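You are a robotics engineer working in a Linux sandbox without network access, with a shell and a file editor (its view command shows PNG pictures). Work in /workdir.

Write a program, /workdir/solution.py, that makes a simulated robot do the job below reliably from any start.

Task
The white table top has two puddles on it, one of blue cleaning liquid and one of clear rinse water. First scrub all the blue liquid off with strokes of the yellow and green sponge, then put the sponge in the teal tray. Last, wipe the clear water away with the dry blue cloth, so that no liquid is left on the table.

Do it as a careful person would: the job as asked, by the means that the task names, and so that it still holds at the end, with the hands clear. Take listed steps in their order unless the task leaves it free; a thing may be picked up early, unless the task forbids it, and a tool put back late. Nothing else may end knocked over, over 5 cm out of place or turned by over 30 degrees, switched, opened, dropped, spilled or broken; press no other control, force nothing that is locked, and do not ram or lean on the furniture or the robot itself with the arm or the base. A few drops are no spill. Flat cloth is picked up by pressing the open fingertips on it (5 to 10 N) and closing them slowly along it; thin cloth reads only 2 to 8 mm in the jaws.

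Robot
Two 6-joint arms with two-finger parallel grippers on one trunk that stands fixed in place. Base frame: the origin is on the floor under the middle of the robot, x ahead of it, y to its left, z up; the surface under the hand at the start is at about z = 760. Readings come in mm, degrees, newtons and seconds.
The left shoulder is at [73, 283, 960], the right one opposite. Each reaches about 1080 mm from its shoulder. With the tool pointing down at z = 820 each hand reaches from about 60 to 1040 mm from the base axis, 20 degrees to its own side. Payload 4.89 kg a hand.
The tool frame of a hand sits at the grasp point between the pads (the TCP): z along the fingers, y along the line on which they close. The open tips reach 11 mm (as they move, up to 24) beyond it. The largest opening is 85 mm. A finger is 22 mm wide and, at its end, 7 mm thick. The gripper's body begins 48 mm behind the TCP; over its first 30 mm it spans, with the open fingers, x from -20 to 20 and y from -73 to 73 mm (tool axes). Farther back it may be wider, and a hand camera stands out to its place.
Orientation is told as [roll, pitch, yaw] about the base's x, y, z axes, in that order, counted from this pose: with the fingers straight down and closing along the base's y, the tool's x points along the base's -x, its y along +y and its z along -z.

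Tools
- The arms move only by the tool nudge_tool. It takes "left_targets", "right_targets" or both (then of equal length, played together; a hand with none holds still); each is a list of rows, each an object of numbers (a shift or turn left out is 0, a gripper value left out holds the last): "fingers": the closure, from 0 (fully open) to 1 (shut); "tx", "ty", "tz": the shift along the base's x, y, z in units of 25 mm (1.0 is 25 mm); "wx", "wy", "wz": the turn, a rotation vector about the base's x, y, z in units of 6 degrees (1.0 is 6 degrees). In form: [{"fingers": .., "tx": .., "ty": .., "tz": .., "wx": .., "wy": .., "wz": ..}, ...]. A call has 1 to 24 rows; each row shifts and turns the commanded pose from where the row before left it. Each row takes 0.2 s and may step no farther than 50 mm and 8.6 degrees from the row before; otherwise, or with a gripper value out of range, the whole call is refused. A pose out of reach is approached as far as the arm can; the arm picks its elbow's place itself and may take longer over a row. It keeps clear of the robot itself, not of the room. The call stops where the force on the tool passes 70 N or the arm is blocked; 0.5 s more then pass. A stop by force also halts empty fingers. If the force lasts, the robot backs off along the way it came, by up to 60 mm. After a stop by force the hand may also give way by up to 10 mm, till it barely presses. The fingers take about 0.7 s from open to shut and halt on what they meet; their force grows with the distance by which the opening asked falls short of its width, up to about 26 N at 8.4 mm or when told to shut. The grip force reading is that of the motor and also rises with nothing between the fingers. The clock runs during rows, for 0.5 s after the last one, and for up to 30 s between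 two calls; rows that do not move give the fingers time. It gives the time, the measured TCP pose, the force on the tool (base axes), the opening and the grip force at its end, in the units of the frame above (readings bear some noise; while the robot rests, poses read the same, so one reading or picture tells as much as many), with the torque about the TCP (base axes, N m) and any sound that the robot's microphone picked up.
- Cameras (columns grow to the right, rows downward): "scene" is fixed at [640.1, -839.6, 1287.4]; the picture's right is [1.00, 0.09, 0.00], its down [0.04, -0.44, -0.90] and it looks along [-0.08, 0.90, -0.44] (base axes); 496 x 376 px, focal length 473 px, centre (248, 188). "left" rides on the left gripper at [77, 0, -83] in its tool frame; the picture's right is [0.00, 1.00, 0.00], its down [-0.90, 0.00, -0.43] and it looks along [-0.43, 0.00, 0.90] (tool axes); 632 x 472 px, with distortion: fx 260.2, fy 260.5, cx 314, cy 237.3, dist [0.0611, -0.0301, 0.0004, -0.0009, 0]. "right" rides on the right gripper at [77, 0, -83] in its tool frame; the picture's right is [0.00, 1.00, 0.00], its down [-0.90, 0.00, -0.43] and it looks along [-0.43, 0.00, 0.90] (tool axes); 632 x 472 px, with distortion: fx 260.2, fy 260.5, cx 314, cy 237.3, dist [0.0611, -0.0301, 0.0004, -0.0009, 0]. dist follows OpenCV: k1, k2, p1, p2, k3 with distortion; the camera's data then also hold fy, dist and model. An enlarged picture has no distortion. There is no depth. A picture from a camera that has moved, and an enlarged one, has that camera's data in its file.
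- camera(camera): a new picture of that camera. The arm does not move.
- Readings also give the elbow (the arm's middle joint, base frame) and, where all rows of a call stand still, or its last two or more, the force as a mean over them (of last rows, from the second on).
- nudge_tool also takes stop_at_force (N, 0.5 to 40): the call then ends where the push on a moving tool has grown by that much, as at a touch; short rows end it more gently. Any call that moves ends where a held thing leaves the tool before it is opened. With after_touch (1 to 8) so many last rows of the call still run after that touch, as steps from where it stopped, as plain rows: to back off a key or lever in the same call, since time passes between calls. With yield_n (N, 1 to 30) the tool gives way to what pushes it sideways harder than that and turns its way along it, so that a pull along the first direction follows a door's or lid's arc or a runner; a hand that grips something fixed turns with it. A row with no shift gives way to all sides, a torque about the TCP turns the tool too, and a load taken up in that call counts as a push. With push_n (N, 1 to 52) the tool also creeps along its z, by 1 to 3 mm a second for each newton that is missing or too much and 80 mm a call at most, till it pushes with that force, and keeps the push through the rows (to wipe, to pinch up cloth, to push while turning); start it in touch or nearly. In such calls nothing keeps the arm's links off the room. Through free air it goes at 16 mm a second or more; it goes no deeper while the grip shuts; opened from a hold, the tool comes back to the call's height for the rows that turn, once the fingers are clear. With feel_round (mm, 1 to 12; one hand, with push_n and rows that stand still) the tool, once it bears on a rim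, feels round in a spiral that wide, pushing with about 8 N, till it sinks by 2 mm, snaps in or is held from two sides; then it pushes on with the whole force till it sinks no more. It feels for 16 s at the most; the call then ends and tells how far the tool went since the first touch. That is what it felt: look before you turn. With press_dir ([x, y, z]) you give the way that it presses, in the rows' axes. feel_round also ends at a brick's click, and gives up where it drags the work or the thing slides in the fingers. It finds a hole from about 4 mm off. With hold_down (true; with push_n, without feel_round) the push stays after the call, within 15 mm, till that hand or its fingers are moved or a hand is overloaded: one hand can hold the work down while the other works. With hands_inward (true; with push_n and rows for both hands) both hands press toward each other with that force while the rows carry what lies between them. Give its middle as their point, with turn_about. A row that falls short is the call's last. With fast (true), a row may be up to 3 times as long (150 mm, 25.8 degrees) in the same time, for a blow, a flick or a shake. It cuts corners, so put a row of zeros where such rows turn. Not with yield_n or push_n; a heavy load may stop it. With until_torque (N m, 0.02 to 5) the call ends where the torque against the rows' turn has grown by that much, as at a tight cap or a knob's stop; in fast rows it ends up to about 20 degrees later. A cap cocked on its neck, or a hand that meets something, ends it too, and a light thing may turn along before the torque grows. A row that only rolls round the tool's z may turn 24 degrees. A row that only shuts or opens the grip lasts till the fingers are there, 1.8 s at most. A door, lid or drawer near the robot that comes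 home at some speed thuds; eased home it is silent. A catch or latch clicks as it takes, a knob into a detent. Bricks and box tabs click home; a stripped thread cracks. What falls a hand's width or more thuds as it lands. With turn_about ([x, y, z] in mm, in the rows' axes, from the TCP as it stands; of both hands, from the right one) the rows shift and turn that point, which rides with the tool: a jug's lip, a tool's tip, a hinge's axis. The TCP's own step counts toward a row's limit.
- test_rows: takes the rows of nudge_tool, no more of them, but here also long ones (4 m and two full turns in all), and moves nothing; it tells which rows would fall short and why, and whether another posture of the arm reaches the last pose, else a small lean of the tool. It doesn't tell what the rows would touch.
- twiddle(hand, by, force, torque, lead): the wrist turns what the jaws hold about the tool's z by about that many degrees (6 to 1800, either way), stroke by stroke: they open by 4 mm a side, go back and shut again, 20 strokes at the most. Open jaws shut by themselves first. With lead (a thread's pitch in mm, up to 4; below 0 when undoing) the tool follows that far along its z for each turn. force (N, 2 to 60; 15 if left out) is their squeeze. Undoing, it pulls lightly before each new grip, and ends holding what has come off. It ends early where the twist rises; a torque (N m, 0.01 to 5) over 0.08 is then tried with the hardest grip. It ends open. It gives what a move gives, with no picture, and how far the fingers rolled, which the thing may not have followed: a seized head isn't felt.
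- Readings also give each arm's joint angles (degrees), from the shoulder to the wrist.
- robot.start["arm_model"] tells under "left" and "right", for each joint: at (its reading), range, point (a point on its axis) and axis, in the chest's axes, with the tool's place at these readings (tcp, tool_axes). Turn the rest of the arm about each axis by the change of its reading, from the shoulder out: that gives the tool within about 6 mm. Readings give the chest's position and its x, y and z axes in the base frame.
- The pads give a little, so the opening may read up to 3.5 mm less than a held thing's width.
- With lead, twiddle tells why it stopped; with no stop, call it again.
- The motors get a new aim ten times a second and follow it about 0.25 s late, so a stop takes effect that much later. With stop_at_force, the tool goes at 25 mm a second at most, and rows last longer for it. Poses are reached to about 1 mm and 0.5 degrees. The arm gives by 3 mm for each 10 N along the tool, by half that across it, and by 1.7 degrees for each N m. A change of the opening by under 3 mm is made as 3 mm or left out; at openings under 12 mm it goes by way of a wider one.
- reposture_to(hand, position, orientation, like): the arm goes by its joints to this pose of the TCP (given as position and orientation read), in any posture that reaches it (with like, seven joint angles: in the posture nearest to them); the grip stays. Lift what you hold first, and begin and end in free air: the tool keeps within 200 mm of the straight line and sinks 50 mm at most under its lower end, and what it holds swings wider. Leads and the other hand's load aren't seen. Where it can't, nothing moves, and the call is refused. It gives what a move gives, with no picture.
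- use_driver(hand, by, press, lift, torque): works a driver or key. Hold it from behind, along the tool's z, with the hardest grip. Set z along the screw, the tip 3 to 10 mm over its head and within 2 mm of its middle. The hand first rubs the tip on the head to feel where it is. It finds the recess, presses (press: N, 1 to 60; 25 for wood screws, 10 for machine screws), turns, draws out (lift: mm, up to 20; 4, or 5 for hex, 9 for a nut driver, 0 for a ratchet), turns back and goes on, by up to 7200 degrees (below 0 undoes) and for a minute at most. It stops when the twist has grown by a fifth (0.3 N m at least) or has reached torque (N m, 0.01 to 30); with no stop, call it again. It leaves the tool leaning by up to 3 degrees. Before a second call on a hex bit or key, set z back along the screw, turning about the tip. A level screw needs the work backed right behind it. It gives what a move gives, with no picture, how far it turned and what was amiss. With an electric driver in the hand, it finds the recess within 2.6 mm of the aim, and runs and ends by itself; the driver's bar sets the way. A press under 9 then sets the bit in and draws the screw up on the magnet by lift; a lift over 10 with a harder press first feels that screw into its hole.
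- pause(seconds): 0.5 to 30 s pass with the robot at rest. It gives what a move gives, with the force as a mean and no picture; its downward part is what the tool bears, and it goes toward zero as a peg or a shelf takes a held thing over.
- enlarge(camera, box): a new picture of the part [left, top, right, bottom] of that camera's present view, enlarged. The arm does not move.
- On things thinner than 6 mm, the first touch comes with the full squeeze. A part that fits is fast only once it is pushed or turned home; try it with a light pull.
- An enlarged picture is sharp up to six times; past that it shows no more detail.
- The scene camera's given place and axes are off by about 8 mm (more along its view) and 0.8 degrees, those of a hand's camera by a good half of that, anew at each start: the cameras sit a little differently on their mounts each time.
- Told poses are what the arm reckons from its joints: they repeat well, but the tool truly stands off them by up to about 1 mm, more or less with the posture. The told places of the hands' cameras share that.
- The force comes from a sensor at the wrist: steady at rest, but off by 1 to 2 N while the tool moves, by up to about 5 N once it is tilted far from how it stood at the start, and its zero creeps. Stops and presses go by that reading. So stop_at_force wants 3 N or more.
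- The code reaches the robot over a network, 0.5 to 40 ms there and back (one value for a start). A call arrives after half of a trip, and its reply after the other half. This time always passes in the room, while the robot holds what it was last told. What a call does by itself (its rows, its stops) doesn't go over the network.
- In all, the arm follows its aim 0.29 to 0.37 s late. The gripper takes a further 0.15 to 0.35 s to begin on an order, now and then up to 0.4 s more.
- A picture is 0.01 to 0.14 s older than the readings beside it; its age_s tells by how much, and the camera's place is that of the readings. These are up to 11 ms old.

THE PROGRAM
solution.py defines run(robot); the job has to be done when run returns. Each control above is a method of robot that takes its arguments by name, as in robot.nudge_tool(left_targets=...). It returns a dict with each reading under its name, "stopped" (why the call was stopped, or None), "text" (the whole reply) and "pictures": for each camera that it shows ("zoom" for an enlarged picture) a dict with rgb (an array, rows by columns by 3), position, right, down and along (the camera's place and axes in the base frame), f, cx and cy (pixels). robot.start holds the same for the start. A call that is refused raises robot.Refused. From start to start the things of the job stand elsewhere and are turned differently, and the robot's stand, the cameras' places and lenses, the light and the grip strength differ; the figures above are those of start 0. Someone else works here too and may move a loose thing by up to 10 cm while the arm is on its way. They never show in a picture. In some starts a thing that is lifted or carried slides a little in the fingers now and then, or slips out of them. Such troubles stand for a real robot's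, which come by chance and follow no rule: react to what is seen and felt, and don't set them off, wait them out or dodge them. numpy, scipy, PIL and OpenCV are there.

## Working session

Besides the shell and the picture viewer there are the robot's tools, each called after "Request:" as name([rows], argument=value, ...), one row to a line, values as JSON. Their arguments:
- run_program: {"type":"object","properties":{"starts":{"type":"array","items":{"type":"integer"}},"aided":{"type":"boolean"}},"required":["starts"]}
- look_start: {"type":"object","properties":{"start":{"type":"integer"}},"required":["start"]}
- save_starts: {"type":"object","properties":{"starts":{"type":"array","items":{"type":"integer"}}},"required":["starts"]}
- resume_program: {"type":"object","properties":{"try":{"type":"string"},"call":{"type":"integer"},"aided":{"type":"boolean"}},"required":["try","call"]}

Start 0 reads:
time: 0.0
left_position: [590.9, 334.9, 1049.4]
left_orientation: [0.0, 0.0, 0.0]
left_force: [0.0, 0.0, 0.0]
left_ft_torque: [0.0, 0.0, 0.0]
left_width: 85.1
left_finger_force: 0.0
left_joint angles: [-5.3, 5.3, 0.0, 98.2, 103.6, 90.0, -5.3]
left_elbow: [100.0, 416.9, 1383.0]
right_position: [539.3, -152.9, 1102.4]
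right_orientation: [0.1, -0.1, -0.1]
right_force: [0.0, 0.0, 0.0]
right_ft_torque: [0.0, 0.0, 0.0]
right_width: 85.1
right_finger_force: 0.1
right_joint angles: [15.0, 5.6, 0.0, 90.0, 95.8, 89.9, 15.1]
right_elbow: [99.1, -402.0, 1382.9]
chest position: [0.1, 0.1, 960.1]
chest axes: [[1.0, -0.0002, 0.0], [0.0002, 1.0, 0.0], [0.0, 0.0, 1.0]]
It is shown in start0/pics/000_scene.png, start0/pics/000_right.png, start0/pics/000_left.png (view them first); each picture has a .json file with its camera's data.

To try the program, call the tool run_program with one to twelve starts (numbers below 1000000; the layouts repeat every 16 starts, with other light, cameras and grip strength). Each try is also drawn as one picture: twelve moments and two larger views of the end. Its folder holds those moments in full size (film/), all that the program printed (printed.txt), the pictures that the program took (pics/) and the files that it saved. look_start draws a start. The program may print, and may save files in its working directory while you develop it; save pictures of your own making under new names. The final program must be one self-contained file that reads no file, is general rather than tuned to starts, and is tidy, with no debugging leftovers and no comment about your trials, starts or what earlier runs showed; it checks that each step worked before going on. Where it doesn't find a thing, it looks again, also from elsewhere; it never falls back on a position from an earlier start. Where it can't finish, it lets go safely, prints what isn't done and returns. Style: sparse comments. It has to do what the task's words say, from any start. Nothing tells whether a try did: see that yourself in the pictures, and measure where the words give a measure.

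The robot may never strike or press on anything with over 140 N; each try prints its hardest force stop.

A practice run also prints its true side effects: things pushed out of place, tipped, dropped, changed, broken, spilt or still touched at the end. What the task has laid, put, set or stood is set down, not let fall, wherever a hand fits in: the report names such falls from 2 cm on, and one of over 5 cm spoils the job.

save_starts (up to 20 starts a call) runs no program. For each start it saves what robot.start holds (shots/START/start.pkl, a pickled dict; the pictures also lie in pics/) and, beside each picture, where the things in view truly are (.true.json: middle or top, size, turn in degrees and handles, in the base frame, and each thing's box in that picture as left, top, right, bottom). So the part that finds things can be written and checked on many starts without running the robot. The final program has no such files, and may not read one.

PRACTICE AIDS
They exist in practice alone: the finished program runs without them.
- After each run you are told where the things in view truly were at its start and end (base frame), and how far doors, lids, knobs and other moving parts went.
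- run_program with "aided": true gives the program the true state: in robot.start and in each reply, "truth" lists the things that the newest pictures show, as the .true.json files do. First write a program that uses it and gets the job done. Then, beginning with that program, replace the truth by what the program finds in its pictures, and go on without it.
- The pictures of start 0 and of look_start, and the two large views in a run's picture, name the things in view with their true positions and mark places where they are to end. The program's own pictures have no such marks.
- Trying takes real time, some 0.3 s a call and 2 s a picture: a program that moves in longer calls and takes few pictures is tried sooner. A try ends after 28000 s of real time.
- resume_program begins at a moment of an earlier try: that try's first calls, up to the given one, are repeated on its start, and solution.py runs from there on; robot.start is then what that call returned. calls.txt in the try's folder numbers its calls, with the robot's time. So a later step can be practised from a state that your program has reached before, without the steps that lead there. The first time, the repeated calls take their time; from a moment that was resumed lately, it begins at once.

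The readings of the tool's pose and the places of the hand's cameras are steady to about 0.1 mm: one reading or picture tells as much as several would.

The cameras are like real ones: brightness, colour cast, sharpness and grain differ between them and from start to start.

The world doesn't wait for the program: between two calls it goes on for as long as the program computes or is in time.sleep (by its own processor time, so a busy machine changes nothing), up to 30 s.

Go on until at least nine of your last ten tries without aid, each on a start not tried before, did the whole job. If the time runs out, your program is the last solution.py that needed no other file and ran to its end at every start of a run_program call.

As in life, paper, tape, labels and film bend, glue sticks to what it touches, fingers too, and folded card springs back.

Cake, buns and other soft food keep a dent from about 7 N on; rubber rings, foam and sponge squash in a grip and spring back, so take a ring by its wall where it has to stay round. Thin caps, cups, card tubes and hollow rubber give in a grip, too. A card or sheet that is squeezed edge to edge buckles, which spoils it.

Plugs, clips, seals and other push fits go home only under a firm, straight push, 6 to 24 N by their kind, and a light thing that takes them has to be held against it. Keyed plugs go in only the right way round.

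```bash
cd /workdir; ls -laR . | head -50; cat start0/pics/*.json; nproc; free -g; python3 -c "import sys,cv2,scipy,numpy;print(sys.version,cv2.__version__,scipy.__version__,numpy.__version__)"
```

```text
.:
total 16
drwxr-xr-x  4 agent agent 4096 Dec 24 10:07 .
drwxr-xr-x 22 root  root  4096 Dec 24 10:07 ..
drwxr-xr-x  2 agent agent 4096 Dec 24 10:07 pics
drwxr-xr-x  3 agent agent 4096 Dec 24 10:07 start0

./pics:
total 8
drwxr-xr-x 2 agent agent 4096 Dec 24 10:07 .
drwxr-xr-x 4 agent agent 4096 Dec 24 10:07 ..

./start0:
total 12
drwxr-xr-x 3 agent agent 4096 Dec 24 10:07 .
drwxr-xr-x 4 agent agent 4096 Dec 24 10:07 ..
drwxr-xr-x 2 agent agent 4096 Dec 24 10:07 pics

./start0/pics:
total 1052
drwxr-xr-x 2 agent agent   4096 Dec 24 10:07 .
drwxr-xr-x 3 agent agent   4096 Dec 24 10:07 ..
-rw-r--r-- 1 agent agent    272 Jan  1  1970 000_left.json
-rw-r--r-- 1 agent agent 423495 Jan  1  1970 000_left.png
-rw-r--r-- 1 agent agent    273 Jan  1  1970 000_right.json
-rw-r--r-- 1 agent agent 316841 Jan  1  1970 000_right.png
-rw-r--r-- 1 agent agent    196 Jan  1  1970 000_scene.json
-rw-r--r-- 1 agent agent 307307 Jan  1  1970 000_scene.png
{"position": [514.0, 334.9, 1132.0], "right": [0.0005, 1.0, 0.0005], "down": [0.9023, -0.0006, 0.4312], "along": [0.4312, 0.0002, -0.9023], "f": 260.2, "cx": 314.0, "cy": 237.3, "fy": 260.5, "dist": [0.0611, -0.0301, 0.0004, -0.0009, 0], "model": "radial", "age_s": 0.032}{"position": [462.5, -153.3, 1185.4], "right": [0.0019, 1.0, 0.0024], "down": [0.9017, -0.0027, 0.4324], "along": [0.4324, 0.0014, -0.9017], "f": 260.2, "cx": 314.0, "cy": 237.3, "fy": 260.5, "dist": [0.0611, -0.0301, 0.0004, -0.0009, 0], "model": "radial", "age_s": 0.029}{"position": [640.1, -839.6, 1287.4], "right": [0.9959, 0.0909, 0.0], "down": [0.0398, -0.4364, -0.8988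], "along": [-0.0817, 0.8951, -0.4383], "f": 473.1, "cx": 248.0, "cy": 188.0, "age_s": 0.019}2
               total        used        free      shared  buff/cache   available
Mem:               3           0           3           0           0           3
Swap:              0           0           0
3.13.15 (main, Aug  5 2026, 12:25:43) [GCC 15.3.0] 4.12.0 1.16.1 2.3.5
```

View /workdir/start0/pics/000_scene.png

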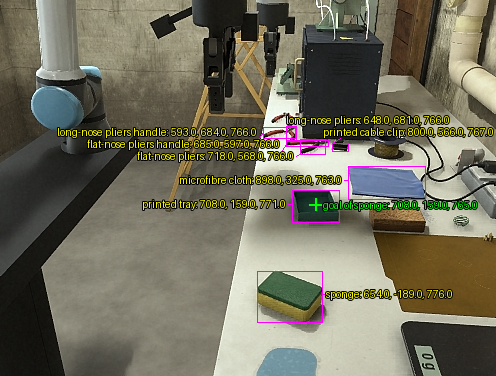

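View /workdir/start0/pics/000_right.png

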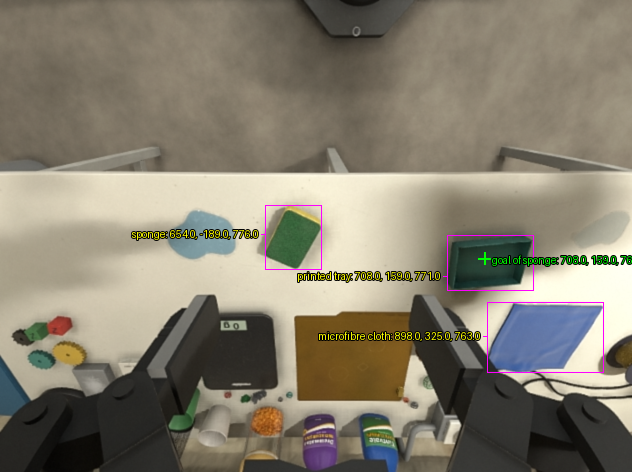

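View /workdir/start0/pics/000_left.png

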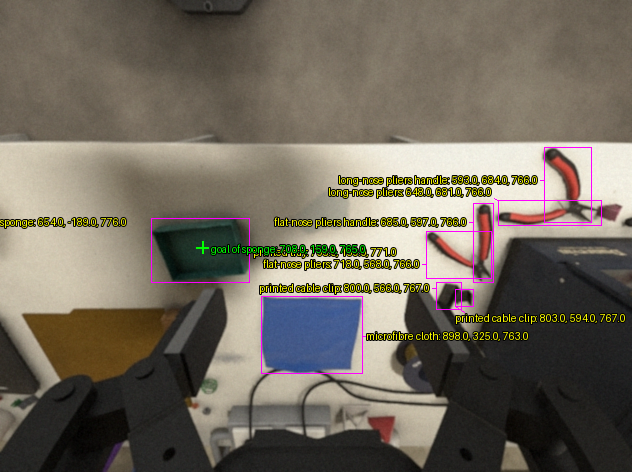

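Request:
save_starts(starts=[0,1,2,3,4,5,6,7,8,9,10,11,12,13,14,15])

```text
shots/0: start.pkl, pics/000_scene.true.json, pics/000_right.true.json, pics/000_left.true.json
shots/1: start.pkl, pics/000_scene.true.json, pics/000_right.true.json, pics/000_left.true.json
shots/2: start.pkl, pics/000_scene.true.json, pics/000_right.true.json, pics/000_left.true.json
shots/3: start.pkl, pics/000_scene.true.json, pics/000_right.true.json, pics/000_left.true.json
shots/4: start.pkl, pics/000_scene.true.json, pics/000_right.true.json, pics/000_left.true.json
shots/5: start.pkl, pics/000_scene.true.json, pics/000_right.true.json, pics/000_left.true.json
shots/6: start.pkl, pics/000_scene.true.json, pics/000_right.true.json, pics/000_left.true.json
shots/7: start.pkl, pics/000_scene.true.json, pics/000_right.true.json, pics/000_left.true.json
shots/8: start.pkl, pics/000_scene.true.json, pics/000_right.true.json, pics/000_left.true.json
shots/9: start.pkl, pics/000_scene.true.json, pics/000_right.true.json, pics/000_left.true.json
shots/10: start.pkl, pics/000_scene.true.json, pics/000_right.true.json, pics/000_left.true.json
shots/11: start.pkl, pics/000_scene.true.json, pics/000_right.true.json, pics/000_left.true.json
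shots/12: start.pkl, pics/000_scene.true.json, pics/000_right.true.json, pics/000_left.true.json
shots/13: start.pkl, pics/000_scene.true.json, pics/000_right.true.json, pics/000_left.true.json
shots/14: start.pkl, pics/000_scene.true.json, pics/000_right.true.json, pics/000_left.true.json
shots/15: start.pkl, pics/000_scene.true.json, pics/000_right.true.json, pics/000_left.true.json
```

```bash
cd /workdir; ls -R shots/0; cat shots/0/pics/*.true.json; python3 -c "
import pickle
s=pickle.load(open('shots/0/start.pkl','rb'))
for k,v in s.items():
    if k=='pictures':
        for c,p in v.items():
            print(c,{a:(b.shape if a=='rgb' else b) for a,b in p.items()})
    else: print(k,repr(v))
"
```

```text
shots/0:
pics
start.pkl

shots/0/pics:
000_left.json
000_left.png
000_left.true.json
000_right.json
000_right.png
000_right.true.json
000_scene.json
000_scene.png
000_scene.true.json
{"time_s": 0.0, "things": [{"name": "sponge", "centre": [654.0, -189.0, 776.0], "corners": [[708.0, -183.0, 763.0], [628.0, -142.0, 763.0], [600.0, -195.0, 763.0], [680.0, -236.0, 789.0]], "top_z": 792.0, "box": [-32, 189, -10, 257]}, {"name": "printed tray", "centre": [708.0, 159.0, 771.0], "size": [120.0, 90.0, 22.0], "yaw": 96.0, "tilt": 0, "foot_top_z": [760.0, 782.0], "box": [151, 218, 249, 282]}, {"name": "microfibre cloth", "centre": [898.0, 325.0, 763.0], "corners": [[987.0, 410.0, 763.0], [811.0, 419.0, 763.0], [805.0, 243.0, 763.0], [980.0, 236.0, 764.0]], "top_z": 771.0, "own_corners": [[811.0, 419.0, 763.0], [805.0, 243.0, 763.0], [980.0, 236.0, 764.0], [987.0, 410.0, 763.0]], "lies_open": 1.0, "box": [261, 296, 362, 373]}, {"name": "flat-nose pliers", "centre": [718.0, 568.0, 766.0], "size": [114.0, 81.0, 13.0], "yaw": -90.0, "tilt": 0, "foot_top_z": [760.0, 773.0], "box":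 [426, 231, 491, 278]}, {"name": "flat-nose pliers handle", "centre": [685.0, 597.0, 766.0], "moves": "turns", "axis": [0.0, 0.0, 1.0], "pivot": [742.0, 605.0, 766.0], "now": -0.0, "shut_open": [0.0, 28.0], "box": [473, 203, 493, 282]}, {"name": "printed cable clip", "centre": [800.0, 566.0, 767.0], "size": [48.0, 22.0, 14.0], "yaw": -10.0, "tilt": 0, "foot_top_z": [760.0, 774.0], "box": [436, 282, 461, 309]}, {"name": "long-nose pliers", "centre": [648.0, 681.0, 766.0], "size": [140.0, 34.0, 13.0], "yaw": -90.0, "tilt": 0, "foot_top_z": [760.0, 773.0], "box": [498, 200, 601, 225]}, {"name": "printed cable clip", "centre": [803.0, 594.0, 767.0], "size": [26.0, 22.0, 14.0], "yaw": 10.0, "tilt": 0, "foot_top_z": [760.0, 774.0], "box": [455, 289, 473, 306]}, {"name": "long-nose pliers handle", "centre": [593.0, 684.0, 766.0], "moves": "turns", "axis": [0.0, 0.0, 1.0], "pivot": [639.0, 715.0, 766.0], "now": -0.0, "shut_open": [0.0, 28.0], "box": [544, 147, 591, 222]}]}{"time_s": 0.0, "things": [{"name": "sponge", "centre": [654.0, -189.0, 776.0], "corners": [[708.0, -183.0, 763.0], [628.0, -142.0, 763.0], [600.0, -195.0, 763.0], [680.0, -236.0, 789.0]], "top_z": 792.0, "box": [265, 205, 321, 269]}, {"name": "printed tray", "centre": [708.0, 159.0, 771.0], "size": [120.0, 90.0, 22.0], "yaw": 96.0, "tilt": 0, "foot_top_z": [760.0, 782.0], "box": [447, 235, 533, 290]}, {"name": "microfibre cloth", "centre": [898.0, 325.0, 763.0], "corners": [[987.0, 410.0, 763.0], [811.0, 419.0, 763.0], [805.0, 243.0, 763.0], [980.0, 236.0, 764.0]], "top_z": 771.0, "own_corners": [[811.0, 419.0, 763.0], [805.0, 243.0, 763.0], [980.0, 236.0, 764.0], [987.0, 410.0, 763.0]], "lies_open": 1.0, "box": [487, 302, 603, 372]}, {"name": "flat-nose pliers", "centre": [718.0, 568.0, 766.0], "size": [114.0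, 81.0, 13.0], "yaw": -90.0, "tilt": 0, "foot_top_z": [760.0, 773.0]}, {"name": "flat-nose pliers handle", "centre": [685.0, 597.0, 766.0], "moves": "turns", "axis": [0.0, 0.0, 1.0], "pivot": [742.0, 605.0, 766.0], "now": -0.0, "shut_open": [0.0, 28.0]}, {"name": "printed cable clip", "centre": [800.0, 566.0, 767.0], "size": [48.0, 22.0, 14.0], "yaw": -10.0, "tilt": 0, "foot_top_z": [760.0, 774.0]}, {"name": "long-nose pliers", "centre": [648.0, 681.0, 766.0], "size": [140.0, 34.0, 13.0], "yaw": -90.0, "tilt": 0, "foot_top_z": [760.0, 773.0]}, {"name": "printed cable clip", "centre": [803.0, 594.0, 767.0], "size": [26.0, 22.0, 14.0], "yaw": 10.0, "tilt": 0, "foot_top_z": [760.0, 774.0]}, {"name": "long-nose pliers handle", "centre": [593.0, 684.0, 766.0], "moves": "turns", "axis": [0.0, 0.0, 1.0], "pivot": [639.0, 715.0, 766.0], "now": -0.0, "shut_open": [0.0, 28.0]}]}{"time_s": 0.0, "things": [{"name": "sponge", "centre": [654.0, -189.0, 776.0], "corners": [[708.0, -183.0, 763.0], [628.0, -142.0, 763.0], [600.0, -195.0, 763.0], [680.0, -236.0, 789.0]], "top_z": 792.0, "box": [257, 271, 322, 322]}, {"name": "printed tray", "centre": [708.0, 159.0, 771.0], "size": [120.0, 90.0, 22.0], "yaw": 96.0, "tilt": 0, "foot_top_z": [760.0, 782.0], "box": [292, 190, 339, 222]}, {"name": "microfibre cloth", "centre": [898.0, 325.0, 763.0], "corners": [[987.0, 410.0, 763.0], [811.0, 419.0, 763.0], [805.0, 243.0, 763.0], [980.0, 236.0, 764.0]], "top_z": 771.0, "own_corners": [[811.0, 419.0, 763.0], [805.0, 243.0, 763.0], [980.0, 236.0, 764.0], [987.0, 410.0, 763.0]], "lies_open": 1.0, "box": [348, 166, 425, 199]}, {"name": "flat-nose pliers", "centre": [718.0, 568.0, 766.0], "size": [114.0, 81.0, 13.0], "yaw": -90.0, "tilt": 0, "foot_top_z": [760.0, 773.0], "box": [300, 139, 325, 154]},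 {"name": "flat-nose pliers handle", "centre": [685.0, 597.0, 766.0], "moves": "turns", "axis": [0.0, 0.0, 1.0], "pivot": [742.0, 605.0, 766.0], "now": -0.0, "shut_open": [0.0, 28.0], "box": [286, 140, 328, 146]}, {"name": "printed cable clip", "centre": [800.0, 566.0, 767.0], "size": [48.0, 22.0, 14.0], "yaw": -10.0, "tilt": 0, "foot_top_z": [760.0, 774.0], "box": [332, 143, 348, 151]}, {"name": "long-nose pliers", "centre": [648.0, 681.0, 766.0], "size": [140.0, 34.0, 13.0], "yaw": -90.0, "tilt": 0, "foot_top_z": [760.0, 773.0], "box": [286, 126, 296, 141]}, {"name": "printed cable clip", "centre": [803.0, 594.0, 767.0], "size": [26.0, 22.0, 14.0], "yaw": 10.0, "tilt": 0, "foot_top_z": [760.0, 774.0]}, {"name": "long-nose pliers handle", "centre": [593.0, 684.0, 766.0], "moves": "turns", "axis": [0.0, 0.0, 1.0], "pivot": [639.0, 715.0, 766.0], "now": -0.0, "shut_open": [0.0, 28.0], "box": [263, 127, 295, 138]}]}stopped None
text 'time: 0.0\nleft_position: [590.9, 334.9, 1049.4]\nleft_orientation: [0.0, 0.0, 0.0]\nleft_force: [0.0, 0.0, 0.0]\nleft_ft_torque: [0.0, 0.0, 0.0]\nleft_width: 85.1\nleft_finger_force: 0.0\nleft_joint angles: [-5.3, 5.3, 0.0, 98.2, 103.6, 90.0, -5.3]\nleft_elbow: [100.0, 416.9, 1383.0]\nright_position: [539.3, -152.9, 1102.4]\nright_orientation: [0.1, -0.1, -0.1]\nright_force: [0.0, 0.0, 0.0]\nright_ft_torque: [0.0, 0.0, 0.0]\nright_width: 85.1\nright_finger_force: 0.1\nright_joint angles: [15.0, 5.6, 0.0, 90.0, 95.8, 89.9, 15.1]\nright_elbow: [99.1, -402.0, 1382.9]\nchest position: [0.1, 0.1, 960.1]\nchest axes: [[1.0, -0.0002, 0.0], [0.0002, 1.0, 0.0], [0.0, 0.0, 1.0]]'
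time 0.0
left_position [590.9, 334.9, 1049.4]
left_orientation [0.0, 0.0, 0.0]
left_force [0.0, 0.0, 0.0]
left_ft_torque [0.0, 0.0, 0.0]
left_width 85.1
left_finger_force 0.0
left_joint angles [-5.3, 5.3, 0.0, 98.2, 103.6, 90.0, -5.3]
left_elbow [100.0, 416.9, 1383.0]
right_position [539.3, -152.9, 1102.4]
right_orientation [0.1, -0.1, -0.1]
right_force [0.0, 0.0, 0.0]
right_ft_torque [0.0, 0.0, 0.0]
right_width 85.1
right_finger_force 0.1
right_joint angles [15.0, 5.6, 0.0, 90.0, 95.8, 89.9, 15.1]
right_elbow [99.1, -402.0, 1382.9]
chest position [0.1, 0.1, 960.1]
chest axes [[1.0, -0.0002, 0.0], [0.0002, 1.0, 0.0], [0.0, 0.0, 1.0]]
scene {'position': array([ 640.1, -839.6, 1287.4]), 'right': array([0.9959, 0.0909, 0.    ]), 'down': array([ 0.0398, -0.4364, -0.8988]), 'along': array([-0.0817,  0.8951, -0.4383]), 'f': 473.1, 'cx': 248.0, 'cy': 188.0, 'age_s': 0.019, 'rgb': (376, 496, 3)}
right {'position': array([ 462.5, -153.3, 1185.4]), 'right': array([0.0019, 1.    , 0.0024]), 'down': array([ 0.9017, -0.0027,  0.4324]), 'along': array([ 0.4324,  0.0014, -0.9017]), 'f': 260.2, 'cx': 314.0, 'cy': 237.3, 'fy': 260.5, 'dist': array([ 0.0611, -0.0301,  0.0004, -0.0009,  0.    ]), 'model': 'radial', 'age_s': 0.029, 'rgb': (472, 632, 3)}
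left {'position': array([ 514. ,  334.9, 1132. ]), 'right': array([5.e-04, 1.e+00, 5.e-04]), 'down': array([ 9.023e-01, -6.000e-04,  4.312e-01]), 'along': array([ 4.312e-01,  2.000e-04, -9.023e-01]), 'f': 260.2, 'cx': 314.0, 'cy': 237.3, 'fy': 260.5, 'dist': array([ 0.0611, -0.0301,  0.0004, -0.0009,  0.    ]), 'model': 'radial', 'age_s': 0.032, 'rgb': (472, 632, 3)}
arm_model {'left': {'at': [-5.35, 5.32, 0.0, 98.21, 103.55, 89.98, -5.33], 'range': [[-170.0, 170.0], [-95.0, 112.0], [0.0, 0.0], [2.0, 164.0], [-66.0, 273.0], [-170.0, 170.0], [-175.0, 175.0]], 'point': [[60.0, 420.0, 0.0], [72.9, 282.6, 0.0], [72.9, 282.6, 0.0], [99.9, 416.7, 423.2], [479.4, 452.2, 331.5], [491.2, 325.8, 331.5], [590.8, 335.0, 231.5]], 'axis': [[0.0, 0.0, -1.0], [-0.0932, 0.9957, 0.0], [0.0, 0.0, 0.0], [-0.0932, 0.9957, 0.0], [0.0932, -0.9957, 0.0], [0.9957, 0.0932, 0.0004], [-0.0004, 0.0004, 1.0]], 'slides': [False, False, False, False, False, False, False], 'tcp': [590.9, 335.0, 89.4], 'tool_axes': [[-1.0, -0.0002, -0.0004], [-0.0002, 1.0, -0.0004], [0.0004, -0.0004, -1.0]]}, 'right': {'at': [14.99, 5.65, 0.0, 90.03, 95.79, 89.93, 15.07], 'range': [[-170.0, 170.0], [-95.0, 112.0], [0.0, 0.0], [2.0, 164.0], [-66.0, 273.0], [-170.0, 170.0], [-175.0, 175.0]], 'point': [[60.0, -420.0, 0.0], [24.3, -286.7, 0.0], [24.3, -286.7, 0.0], [98.6, -402.4, 422.9], [475.4, -301.5, 384.2], [442.5, -178.8, 384.2], [539.3, -152.8, 284.4]], 'axis': [[0.0, 0.0, 1.0], [-0.2587, 0.966, 0.0], [0.0, 0.0, 0.0], [-0.2587, 0.966, 0.0], [0.2587, -0.966, 0.0], [-0.966, -0.2587, -0.0021], [0.0017, 0.0016, -1.0]], 'slides': [False, False, False, False, False, False, False], 'tcp': [539.5, -152.6, 142.4], 'tool_axes': [[-1.0, 0.0013, -0.0017], [0.0013, 1.0, 0.0016], [0.0017, 0.0016, -1.0]]}}
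```

```bash
cd /workdir; mkdir -p dev; cat > dev/mont.py <<'E'
import pickle,json,numpy as np,cv2,sys
def load(i): return pickle.load(open(f'/workdir/shots/{i}/start.pkl','rb'))
def truth(i):
    out={}
    for c in ('scene','left','right'):
        for t in json.load(open(f'/workdir/shots/{i}/pics/000_{c}.true.json'))['things']:
            out.setdefault(t['name'],t)
    return out
if __name__=='__main__':
  for g in range(4):
    rows=[]
    for i in range(g*4,g*4+4):
        s=load(i); P=s['pictures']
        sc=cv2.resize(P['scene']['rgb'],(622,472))
        r=np.hstack([sc,P['right']['rgb'],P['left']['rgb']]).copy()
        cv2.putText(r,str(i),(5,30),0,1,(255,0,0),2)
        rows.append(r)
        T=truth(i)
        print(i,s['left_position'],s['right_position'],s['left_orientation'],s['right_orientation'],P['scene']['position'],P['scene']['along'])
        for n,t in T.items(): print('    ',n,t['centre'],t.get('size',''),t.get('yaw',''),t.get('corners',''),t.get('top_z',''),t.get('foot_top_z',''))
    cv2.imwrite(f'dev/m{g}.png',np.vstack(rows)[:,:,::-1])
E
python3 dev/mont.py
```

```text
0 [590.9, 334.9, 1049.4] [539.3, -152.9, 1102.4] [0.0, 0.0, 0.0] [0.1, -0.1, -0.1] [ 640.1 -839.6 1287.4] [-0.0817  0.8951 -0.4383]
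     sponge [654.0, -189.0, 776.0]   [[708.0, -183.0, 763.0], [628.0, -142.0, 763.0], [600.0, -195.0, 763.0], [680.0, -236.0, 789.0]] 792.0 
     printed tray [708.0, 159.0, 771.0] [120.0, 90.0, 22.0] 96.0   [760.0, 782.0]
     microfibre cloth [898.0, 325.0, 763.0]   [[987.0, 410.0, 763.0], [811.0, 419.0, 763.0], [805.0, 243.0, 763.0], [980.0, 236.0, 764.0]] 771.0 
     flat-nose pliers [718.0, 568.0, 766.0] [114.0, 81.0, 13.0] -90.0   [760.0, 773.0]
     flat-nose pliers handle [685.0, 597.0, 766.0]     
     printed cable clip [800.0, 566.0, 767.0] [48.0, 22.0, 14.0] -10.0   [760.0, 774.0]
     long-nose pliers [648.0, 681.0, 766.0] [140.0, 34.0, 13.0] -90.0   [760.0, 773.0]
     long-nose pliers handle [593.0, 684.0, 766.0]     
1 [610.3, 264.4, 1104.0] [539.4, -153.8, 1029.3] [0.0, 0.1, 0.0] [0.0, -0.1, -0.1] [  55.6  684.7 1232.4] [ 0.6648 -0.6623 -0.3455]
     sponge [760.0, -301.0, 776.0]   [[792.0, -345.0, 763.0], [788.0, -255.0, 789.0], [728.0, -258.0, 763.0], [732.0, -347.0, 763.0]] 792.0 
     printed tray [602.0, 44.0, 771.0] [120.0, 90.0, 22.0] 165.0   [760.0, 782.0]
     microfibre cloth [898.0, 375.0, 763.0]   [[987.0, 460.0, 763.0], [811.0, 469.0, 763.0], [805.0, 293.0, 763.0], [980.0, 286.0, 764.0]] 771.0 
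     spool scale tare button [849.0, -325.0, 779.0]     
     sanding block [885.0, 152.0, 775.0] [110.0, 62.0, 30.0] 0.0   [760.0, 790.0]
2 [635.7, 226.6, 1006.3] [577.1, -184.5, 1094.3] [0.0, 0.0, 0.0] [0.0, 0.1, -0.2] [ 218.2 -809.2 1101.3] [ 0.388   0.8944 -0.2225]
     sponge [570.0, -232.0, 776.0]   [[619.0, -253.0, 763.0], [571.0, -178.0, 763.0], [520.0, -211.0, 763.0], [569.0, -286.0, 789.0]] 792.0 
     printed tray [691.0, -4.0, 771.0] [120.0, 90.0, 22.0] 94.0   [760.0, 782.0]
     microfibre cloth [848.0, 325.0, 763.0]   [[937.0, 410.0, 763.0], [761.0, 419.0, 763.0], [755.0, 243.0, 763.0], [930.0, 236.0, 764.0]] 771.0 
     sanding block [835.0, 102.0, 775.0] [110.0, 62.0, 30.0] 0.0   [760.0, 790.0]
     flat-nose pliers [668.0, 568.0, 766.0] [114.0, 81.0, 13.0] -90.0   [760.0, 773.0]
     failed print [979.0, 115.0, 771.0] [30.0, 31.0, 24.0] -91.0   [754.0, 787.0]
     printed cable clip [750.0, 566.0, 767.0] [48.0, 22.0, 14.0] -10.0   [760.0, 774.0]
     flat-nose pliers handle [635.0, 597.0, 766.0]     
3 [541.3, 365.9, 1032.0] [692.2, -242.7, 1011.5] [0.0, 0.0, 0.0] [0.0, 0.0, 0.0] [ 918.  -740.  1280.9] [-0.4204  0.8046 -0.4194]
     sponge [635.0, -179.0, 776.0]   [[687.0, -194.0, 777.0], [668.0, -137.0, 763.0], [583.0, -165.0, 763.0], [602.0, -221.0, 763.0]] 792.0 
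     printed tray [691.0, 173.0, 771.0] [120.0, 90.0, 22.0] 56.0   [760.0, 782.0]
     microfibre cloth [848.0, 375.0, 763.0]   [[937.0, 460.0, 763.0], [761.0, 469.0, 763.0], [755.0, 293.0, 763.0], [930.0, 286.0, 764.0]] 771.0 
     spool scale tare button [799.0, -325.0, 779.0]     
     spool scale [885.0, -270.0, 769.0] [170.0, 220.0, 18.0] -90.0   [760.0, 778.0]
     marker pen [875.0, -405.0, 769.0] [135.0, 20.0, 18.0] -2.0   [760.0, 778.0]
     flat-nose pliers [668.0, 618.0, 766.0] [114.0, 81.0, 13.0] -90.0   [760.0, 773.0]
     flat-nose pliers handle [635.0, 647.0, 766.0]     
     smooth build plate [921.0, -15.0, 761.0] [258.0, 280.0, 1.0] -90.0   [760.0, 761.0]
     support scrap [1032.0, -235.0, 770.0] [32.0, 14.0, 21.0] -65.0   [760.0, 781.0]
     purge curl [1028.0, -310.0, 766.0] [15.0, 16.0, 12.0] -170.0   [760.0, 772.0]
     printed cable clip [750.0, 616.0, 767.0] [48.0, 22.0, 14.0] -10.0   [760.0, 774.0]
     fit gauge [940.0, -490.0, 768.0] [72.0, 72.0, 16.0] -90.0   [760.0, 776.0]
     printed plant pot [1025.0, -410.0, 790.0] [80.0, 80.0, 60.0] -90.0   [760.0, 820.0]
4 [505.9, 329.4, 1031.2] [546.3, -121.3, 1085.4] [0.0, 0.0, -0.2] [0.1, 0.0, 0.0] [1071.4  723.3 1187.2] [-0.6492 -0.6354 -0.4182]
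     sponge [551.0, -186.0, 776.0]   [[604.0, -174.0, 763.0], [520.0, -142.0, 789.0], [498.0, -198.0, 763.0], [582.0, -230.0, 763.0]] 792.0 
     printed tray [537.0, 61.0, 771.0] [120.0, 90.0, 22.0] 169.0   [760.0, 782.0]
     microfibre cloth [798.0, 375.0, 763.0]   [[887.0, 460.0, 763.0], [711.0, 469.0, 763.0], [705.0, 293.0, 763.0], [880.0, 286.0, 764.0]] 771.0 
     flat-nose pliers [618.0, 618.0, 766.0] [114.0, 81.0, 13.0] -90.0   [760.0, 773.0]
     sanding block [785.0, 152.0, 775.0] [110.0, 62.0, 30.0] 0.0   [760.0, 790.0]
     flat-nose pliers handle [585.0, 647.0, 766.0]     
     printed cable clip [700.0, 616.0, 767.0] [48.0, 22.0, 14.0] -10.0   [760.0, 774.0]
5 [591.9, 198.8, 1094.6] [529.4, -184.9, 1076.6] [0.0, 0.0, 0.0] [-0.1, 0.0, 0.0] [1103.   628.  1291.3] [-0.5812 -0.6104 -0.5382]
     sponge [703.0, -270.0, 776.0]   [[746.0, -237.0, 789.0], [689.0, -218.0, 763.0], [660.0, -303.0, 763.0], [717.0, -322.0, 763.0]] 792.0 
     printed tray [677.0, -7.0, 771.0] [120.0, 90.0, 22.0] 155.0   [760.0, 782.0]
     microfibre cloth [898.0, 275.0, 763.0]   [[987.0, 360.0, 763.0], [811.0, 369.0, 763.0], [804.0, 193.0, 763.0], [980.0, 186.0, 764.0]] 771.0 
6 [574.5, 286.6, 1031.2] [543.1, -137.9, 1095.7] [0.0, -0.1, 0.0] [0.1, 0.0, 0.0] [  78.6  710.4 1271.7] [ 0.5526 -0.7243 -0.4123]
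     sponge [639.0, -107.0, 776.0]   [[692.0, -99.0, 763.0], [611.0, -61.0, 763.0], [586.0, -115.0, 777.0], [667.0, -153.0, 789.0]] 792.0 
     printed tray [499.0, -24.0, 771.0] [120.0, 90.0, 22.0] -172.0   [760.0, 782.0]
     microfibre cloth [798.0, 325.0, 763.0]   [[887.0, 410.0, 763.0], [711.0, 419.0, 763.0], [705.0, 243.0, 763.0], [880.0, 236.0, 764.0]] 771.0 
     flat-nose pliers [618.0, 568.0, 766.0] [114.0, 81.0, 13.0] -90.0   [760.0, 773.0]
     sanding block [785.0, 102.0, 775.0] [110.0, 62.0, 30.0] 0.0   [760.0, 790.0]
     printed cable clip [700.0, 566.0, 767.0] [48.0, 22.0, 14.0] -10.0   [760.0, 774.0]
     flat-nose pliers handle [585.0, 597.0, 766.0]     
     spool scale tare button [749.0, -375.0, 779.0]     
     small filament spool [839.0, 549.0, 783.0] [108.0, 108.0, 47.0] -50.0   [760.0, 807.0]
7 [558.3, 221.8, 1077.0] [628.6, -237.9, 1004.7] [0.0, 0.0, 0.0] [0.0, -0.1, -0.1] [ 119.3 -720.8 1165.3] [ 0.5147  0.8098 -0.2818]
     sponge [630.0, -232.0, 776.0]   [[684.0, -230.0, 763.0], [648.0, -181.0, 763.0], [576.0, -234.0, 777.0], [612.0, -283.0, 763.0]] 792.0 
     printed tray [646.0, 7.0, 771.0] [120.0, 90.0, 22.0] -124.0   [760.0, 782.0]
     microfibre cloth [848.0, 325.0, 763.0]   [[937.0, 410.0, 763.0], [761.0, 419.0, 763.0], [755.0, 243.0, 763.0], [930.0, 236.0, 764.0]] 771.0 
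     spool scale tare button [799.0, -375.0, 779.0]     
     spool scale [885.0, -320.0, 769.0] [170.0, 220.0, 18.0] -90.0   [760.0, 778.0]
     marker pen [875.0, -455.0, 769.0] [135.0, 20.0, 18.0] -2.0   [760.0, 778.0]
     smooth build plate [921.0, -65.0, 761.0] [258.0, 280.0, 1.0] -90.0   [760.0, 761.0]
     sanding block [835.0, 102.0, 775.0] [110.0, 62.0, 30.0] 0.0   [760.0, 790.0]
8 [512.3, 229.6, 1072.8] [655.8, -234.4, 1049.1] [0.0, -0.1, 0.0] [0.0, 0.0, 0.0] [  96.   638.1 1188.2] [ 0.6051 -0.7292 -0.3195]
     sponge [691.0, -230.0, 776.0]   [[744.0, -238.0, 789.0], [718.0, -184.0, 777.0], [638.0, -222.0, 763.0], [663.0, -276.0, 777.0]] 792.0 
     printed tray [705.0, -93.0, 771.0] [120.0, 90.0, 22.0] 87.0   [760.0, 782.0]
     microfibre cloth [848.0, 275.0, 763.0]   [[937.0, 360.0, 763.0], [761.0, 369.0, 763.0], [755.0, 193.0, 763.0], [930.0, 186.0, 764.0]] 771.0 
     spool scale tare button [799.0, -425.0, 779.0]     
     spool scale [885.0, -370.0, 769.0] [170.0, 220.0, 18.0] -90.0   [760.0, 778.0]
     smooth build plate [921.0, -115.0, 761.0] [258.0, 280.0, 1.0] -90.0   [760.0, 761.0]
     sanding block [835.0, 52.0, 775.0] [110.0, 62.0, 30.0] 0.0   [760.0, 790.0]
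     flat-nose pliers [668.0, 518.0, 766.0] [114.0, 81.0, 13.0] -90.0   [760.0, 773.0]
     marker pen [875.0, -505.0, 769.0] [135.0, 20.0, 18.0] -2.0   [760.0, 778.0]
9 [615.6, 322.6, 1111.8] [574.4, -197.6, 1044.9] [0.0, 0.0, 0.0] [0.0, 0.0, 0.0] [  84.1 -734.2 1192.7] [ 0.5324  0.7934 -0.295 ]
     sponge [599.0, -91.0, 776.0]   [[644.0, -61.0, 763.0], [588.0, -38.0, 777.0], [554.0, -121.0, 789.0], [610.0, -144.0, 777.0]] 792.0 
     printed tray [557.0, 54.0, 771.0] [120.0, 90.0, 22.0] -47.0   [760.0, 782.0]
     microfibre cloth [848.0, 325.0, 763.0]   [[937.0, 410.0, 763.0], [761.0, 419.0, 763.0], [755.0, 243.0, 763.0], [930.0, 236.0, 764.0]] 771.0 
     flat-nose pliers [668.0, 568.0, 766.0] [114.0, 81.0, 13.0] -90.0   [760.0, 773.0]
     spool scale [885.0, -320.0, 769.0] [170.0, 220.0, 18.0] -90.0   [760.0, 778.0]
     flat-nose pliers handle [635.0, 597.0, 766.0]     
     printed cable clip [750.0, 566.0, 767.0] [48.0, 22.0, 14.0] -10.0   [760.0, 774.0]
10 [564.6, 215.3, 1106.8] [615.4, -207.2, 1088.4] [0.0, 0.0, 0.0] [0.0, 0.0, 0.0] [-247.8  827.7 1300.6] [ 0.7379 -0.603  -0.3031]
     sponge [720.0, -137.0, 776.0]   [[773.0, -129.0, 777.0], [733.0, -85.0, 763.0], [667.0, -145.0, 763.0], [707.0, -189.0, 763.0]] 792.0 
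     printed tray [614.0, 7.0, 771.0] [120.0, 90.0, 22.0] 40.0   [760.0, 782.0]
     microfibre cloth [848.0, 325.0, 763.0]   [[937.0, 410.0, 763.0], [761.0, 419.0, 763.0], [755.0, 243.0, 763.0], [930.0, 236.0, 764.0]] 771.0 
     spool scale tare button [799.0, -375.0, 779.0]     
     spool scale [885.0, -320.0, 769.0] [170.0, 220.0, 18.0] -90.0   [760.0, 778.0]
     sanding block [835.0, 102.0, 775.0] [110.0, 62.0, 30.0] 0.0   [760.0, 790.0]
11 [674.2, 308.7, 1003.0] [593.8, -205.9, 1054.3] [0.0, 0.0, 0.0] [0.0, 0.0, -0.1] [ 309.1 -827.9 1279. ] [ 0.2185  0.863  -0.4554]
     sponge [566.0, -201.0, 776.0]   [[605.0, -164.0, 763.0], [547.0, -151.0, 777.0], [527.0, -238.0, 789.0], [585.0, -251.0, 763.0]] 792.0 
     printed tray [608.0, -18.0, 771.0] [120.0, 90.0, 22.0] 99.0   [760.0, 782.0]
     microfibre cloth [798.0, 275.0, 763.0]   [[887.0, 360.0, 763.0], [711.0, 369.0, 763.0], [705.0, 193.0, 763.0], [880.0, 186.0, 764.0]] 771.0 
     flat-nose pliers [618.0, 518.0, 766.0] [114.0, 81.0, 13.0] -90.0   [760.0, 773.0]
     printed cable clip [700.0, 516.0, 767.0] [48.0, 22.0, 14.0] -10.0   [760.0, 774.0]
     small filament spool [839.0, 499.0, 783.0] [108.0, 108.0, 47.0] -50.0   [760.0, 807.0]
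     flat-nose pliers handle [585.0, 547.0, 766.0]     
     sanding block [785.0, 52.0, 775.0] [110.0, 62.0, 30.0] 0.0   [760.0, 790.0]
     dryer cord [934.0, 452.0, 773.0]   [[1025.0, 265.0, 823.0], [891.0, 634.0, 765.0], [811.0, 650.0, 780.0], [956.0, 263.0, 785.0]] 825.0 
     spool scale tare button [749.0, -425.0, 779.0]     
     long-nose pliers [548.0, 631.0, 766.0] [140.0, 34.0, 13.0] -90.0   [760.0, 773.0]
     spool scale [835.0, -370.0, 769.0] [170.0, 220.0, 18.0] -90.0   [760.0, 778.0]
     filament spool [635.0, 711.0, 951.0] [195.0, 195.0, 64.0] -90.0   [853.0, 1048.0]
     printed shelf bracket [1022.0, 379.0, 797.0] [63.0, 36.0, 75.0] -90.0   [760.0, 835.0]
     smooth build plate [871.0, -115.0, 761.0] [258.0, 280.0, 1.0] -90.0   [760.0, 761.0]
12 [582.2, 178.8, 1062.2] [531.1, -178.4, 1097.6] [0.0, -0.1, 0.0] [0.1, 0.0, 0.0] [ 993.3  720.  1139.8] [-0.5618 -0.7434 -0.3629]
     sponge [593.0, -239.0, 776.0]   [[645.0, -254.0, 763.0], [627.0, -197.0, 777.0], [541.0, -224.0, 789.0], [559.0, -281.0, 763.0]] 792.0 
     printed tray [691.0, 50.0, 771.0] [120.0, 90.0, 22.0] -165.0   [760.0, 782.0]
     microfibre cloth [848.0, 275.0, 763.0]   [[937.0, 360.0, 763.0], [761.0, 369.0, 763.0], [755.0, 193.0, 763.0], [930.0, 186.0, 764.0]] 771.0 
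     sanding block [835.0, 52.0, 775.0] [110.0, 62.0, 30.0] 0.0   [760.0, 790.0]
     flat-nose pliers [668.0, 518.0, 766.0] [114.0, 81.0, 13.0] -90.0   [760.0, 773.0]
13 [525.4, 195.1, 1084.6] [664.9, -224.8, 1024.6] [0.0, 0.0, 0.0] [0.0, 0.0, -0.1] [  80.1  698.1 1111.2] [ 0.6237 -0.751  -0.2167]
     sponge [623.0, -185.0, 776.0]   [[671.0, -210.0, 763.0], [627.0, -131.0, 763.0], [575.0, -161.0, 777.0], [619.0, -239.0, 789.0]] 792.0 
     printed tray [671.0, 43.0, 771.0] [120.0, 90.0, 22.0] 107.0   [760.0, 782.0]
     microfibre cloth [848.0, 325.0, 763.0]   [[937.0, 410.0, 763.0], [761.0, 419.0, 763.0], [755.0, 243.0, 763.0], [930.0, 236.0, 764.0]] 771.0 
     spool scale tare button [799.0, -375.0, 779.0]     
     spool scale [885.0, -320.0, 769.0] [170.0, 220.0, 18.0] -90.0   [760.0, 778.0]
     smooth build plate [921.0, -65.0, 761.0] [258.0, 280.0, 1.0] -90.0   [760.0, 761.0]
     marker pen [875.0, -455.0, 769.0] [135.0, 20.0, 18.0] -2.0   [760.0, 778.0]
     sanding block [835.0, 102.0, 775.0] [110.0, 62.0, 30.0] 0.0   [760.0, 790.0]
     purge curl [1030.0, -212.0, 766.0] [15.0, 16.0, 12.0] 50.0   [760.0, 772.0]
14 [568.6, 175.6, 1076.0] [576.0, -267.0, 1035.3] [0.0, 0.0, 0.0] [0.0, 0.0, 0.0] [1105.3  665.3 1081.6] [-0.6796 -0.6873 -0.2562]
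     sponge [580.0, -256.0, 776.0]   [[632.0, -244.0, 763.0], [548.0, -212.0, 763.0], [527.0, -269.0, 763.0], [611.0, -300.0, 777.0]] 792.0 
     printed tray [638.0, -63.0, 771.0] [120.0, 90.0, 22.0] -57.0   [760.0, 782.0]
     microfibre cloth [848.0, 275.0, 763.0]   [[937.0, 360.0, 763.0], [761.0, 369.0, 763.0], [755.0, 193.0, 763.0], [930.0, 186.0, 764.0]] 771.0 
     spool scale tare button [799.0, -425.0, 779.0]     
     spool scale [885.0, -370.0, 769.0] [170.0, 220.0, 18.0] -90.0   [760.0, 778.0]
     sanding block [835.0, 52.0, 775.0] [110.0, 62.0, 30.0] 0.0   [760.0, 790.0]
15 [614.9, 273.0, 1092.3] [540.4, -149.3, 1015.0] [0.0, 0.1, 0.1] [0.0, -0.1, -0.1] [ 290.5 -808.8 1272.2] [ 0.2303  0.8751 -0.4257]
     sponge [530.0, -215.0, 776.0]   [[584.0, -209.0, 777.0], [504.0, -168.0, 789.0], [476.0, -221.0, 763.0], [556.0, -262.0, 763.0]] 792.0 
     printed tray [558.0, 79.0, 771.0] [120.0, 90.0, 22.0] 102.0   [760.0, 782.0]
     microfibre cloth [798.0, 325.0, 763.0]   [[887.0, 410.0, 763.0], [711.0, 419.0, 763.0], [705.0, 243.0, 763.0], [880.0, 236.0, 764.0]] 771.0 
     spool scale tare button [749.0, -375.0, 779.0]     
     sanding block [785.0, 102.0, 775.0] [110.0, 62.0, 30.0] 0.0   [760.0, 790.0]
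     spool scale [835.0, -320.0, 769.0] [170.0, 220.0, 18.0] -90.0   [760.0, 778.0]
     smooth build plate [871.0, -65.0, 761.0] [258.0, 280.0, 1.0] -90.0   [760.0, 761.0]
     flat-nose pliers [618.0, 568.0, 766.0] [114.0, 81.0, 13.0] -90.0   [760.0, 773.0]
     printed cable clip [700.0, 566.0, 767.0] [48.0, 22.0, 14.0] -10.0   [760.0, 774.0]
```

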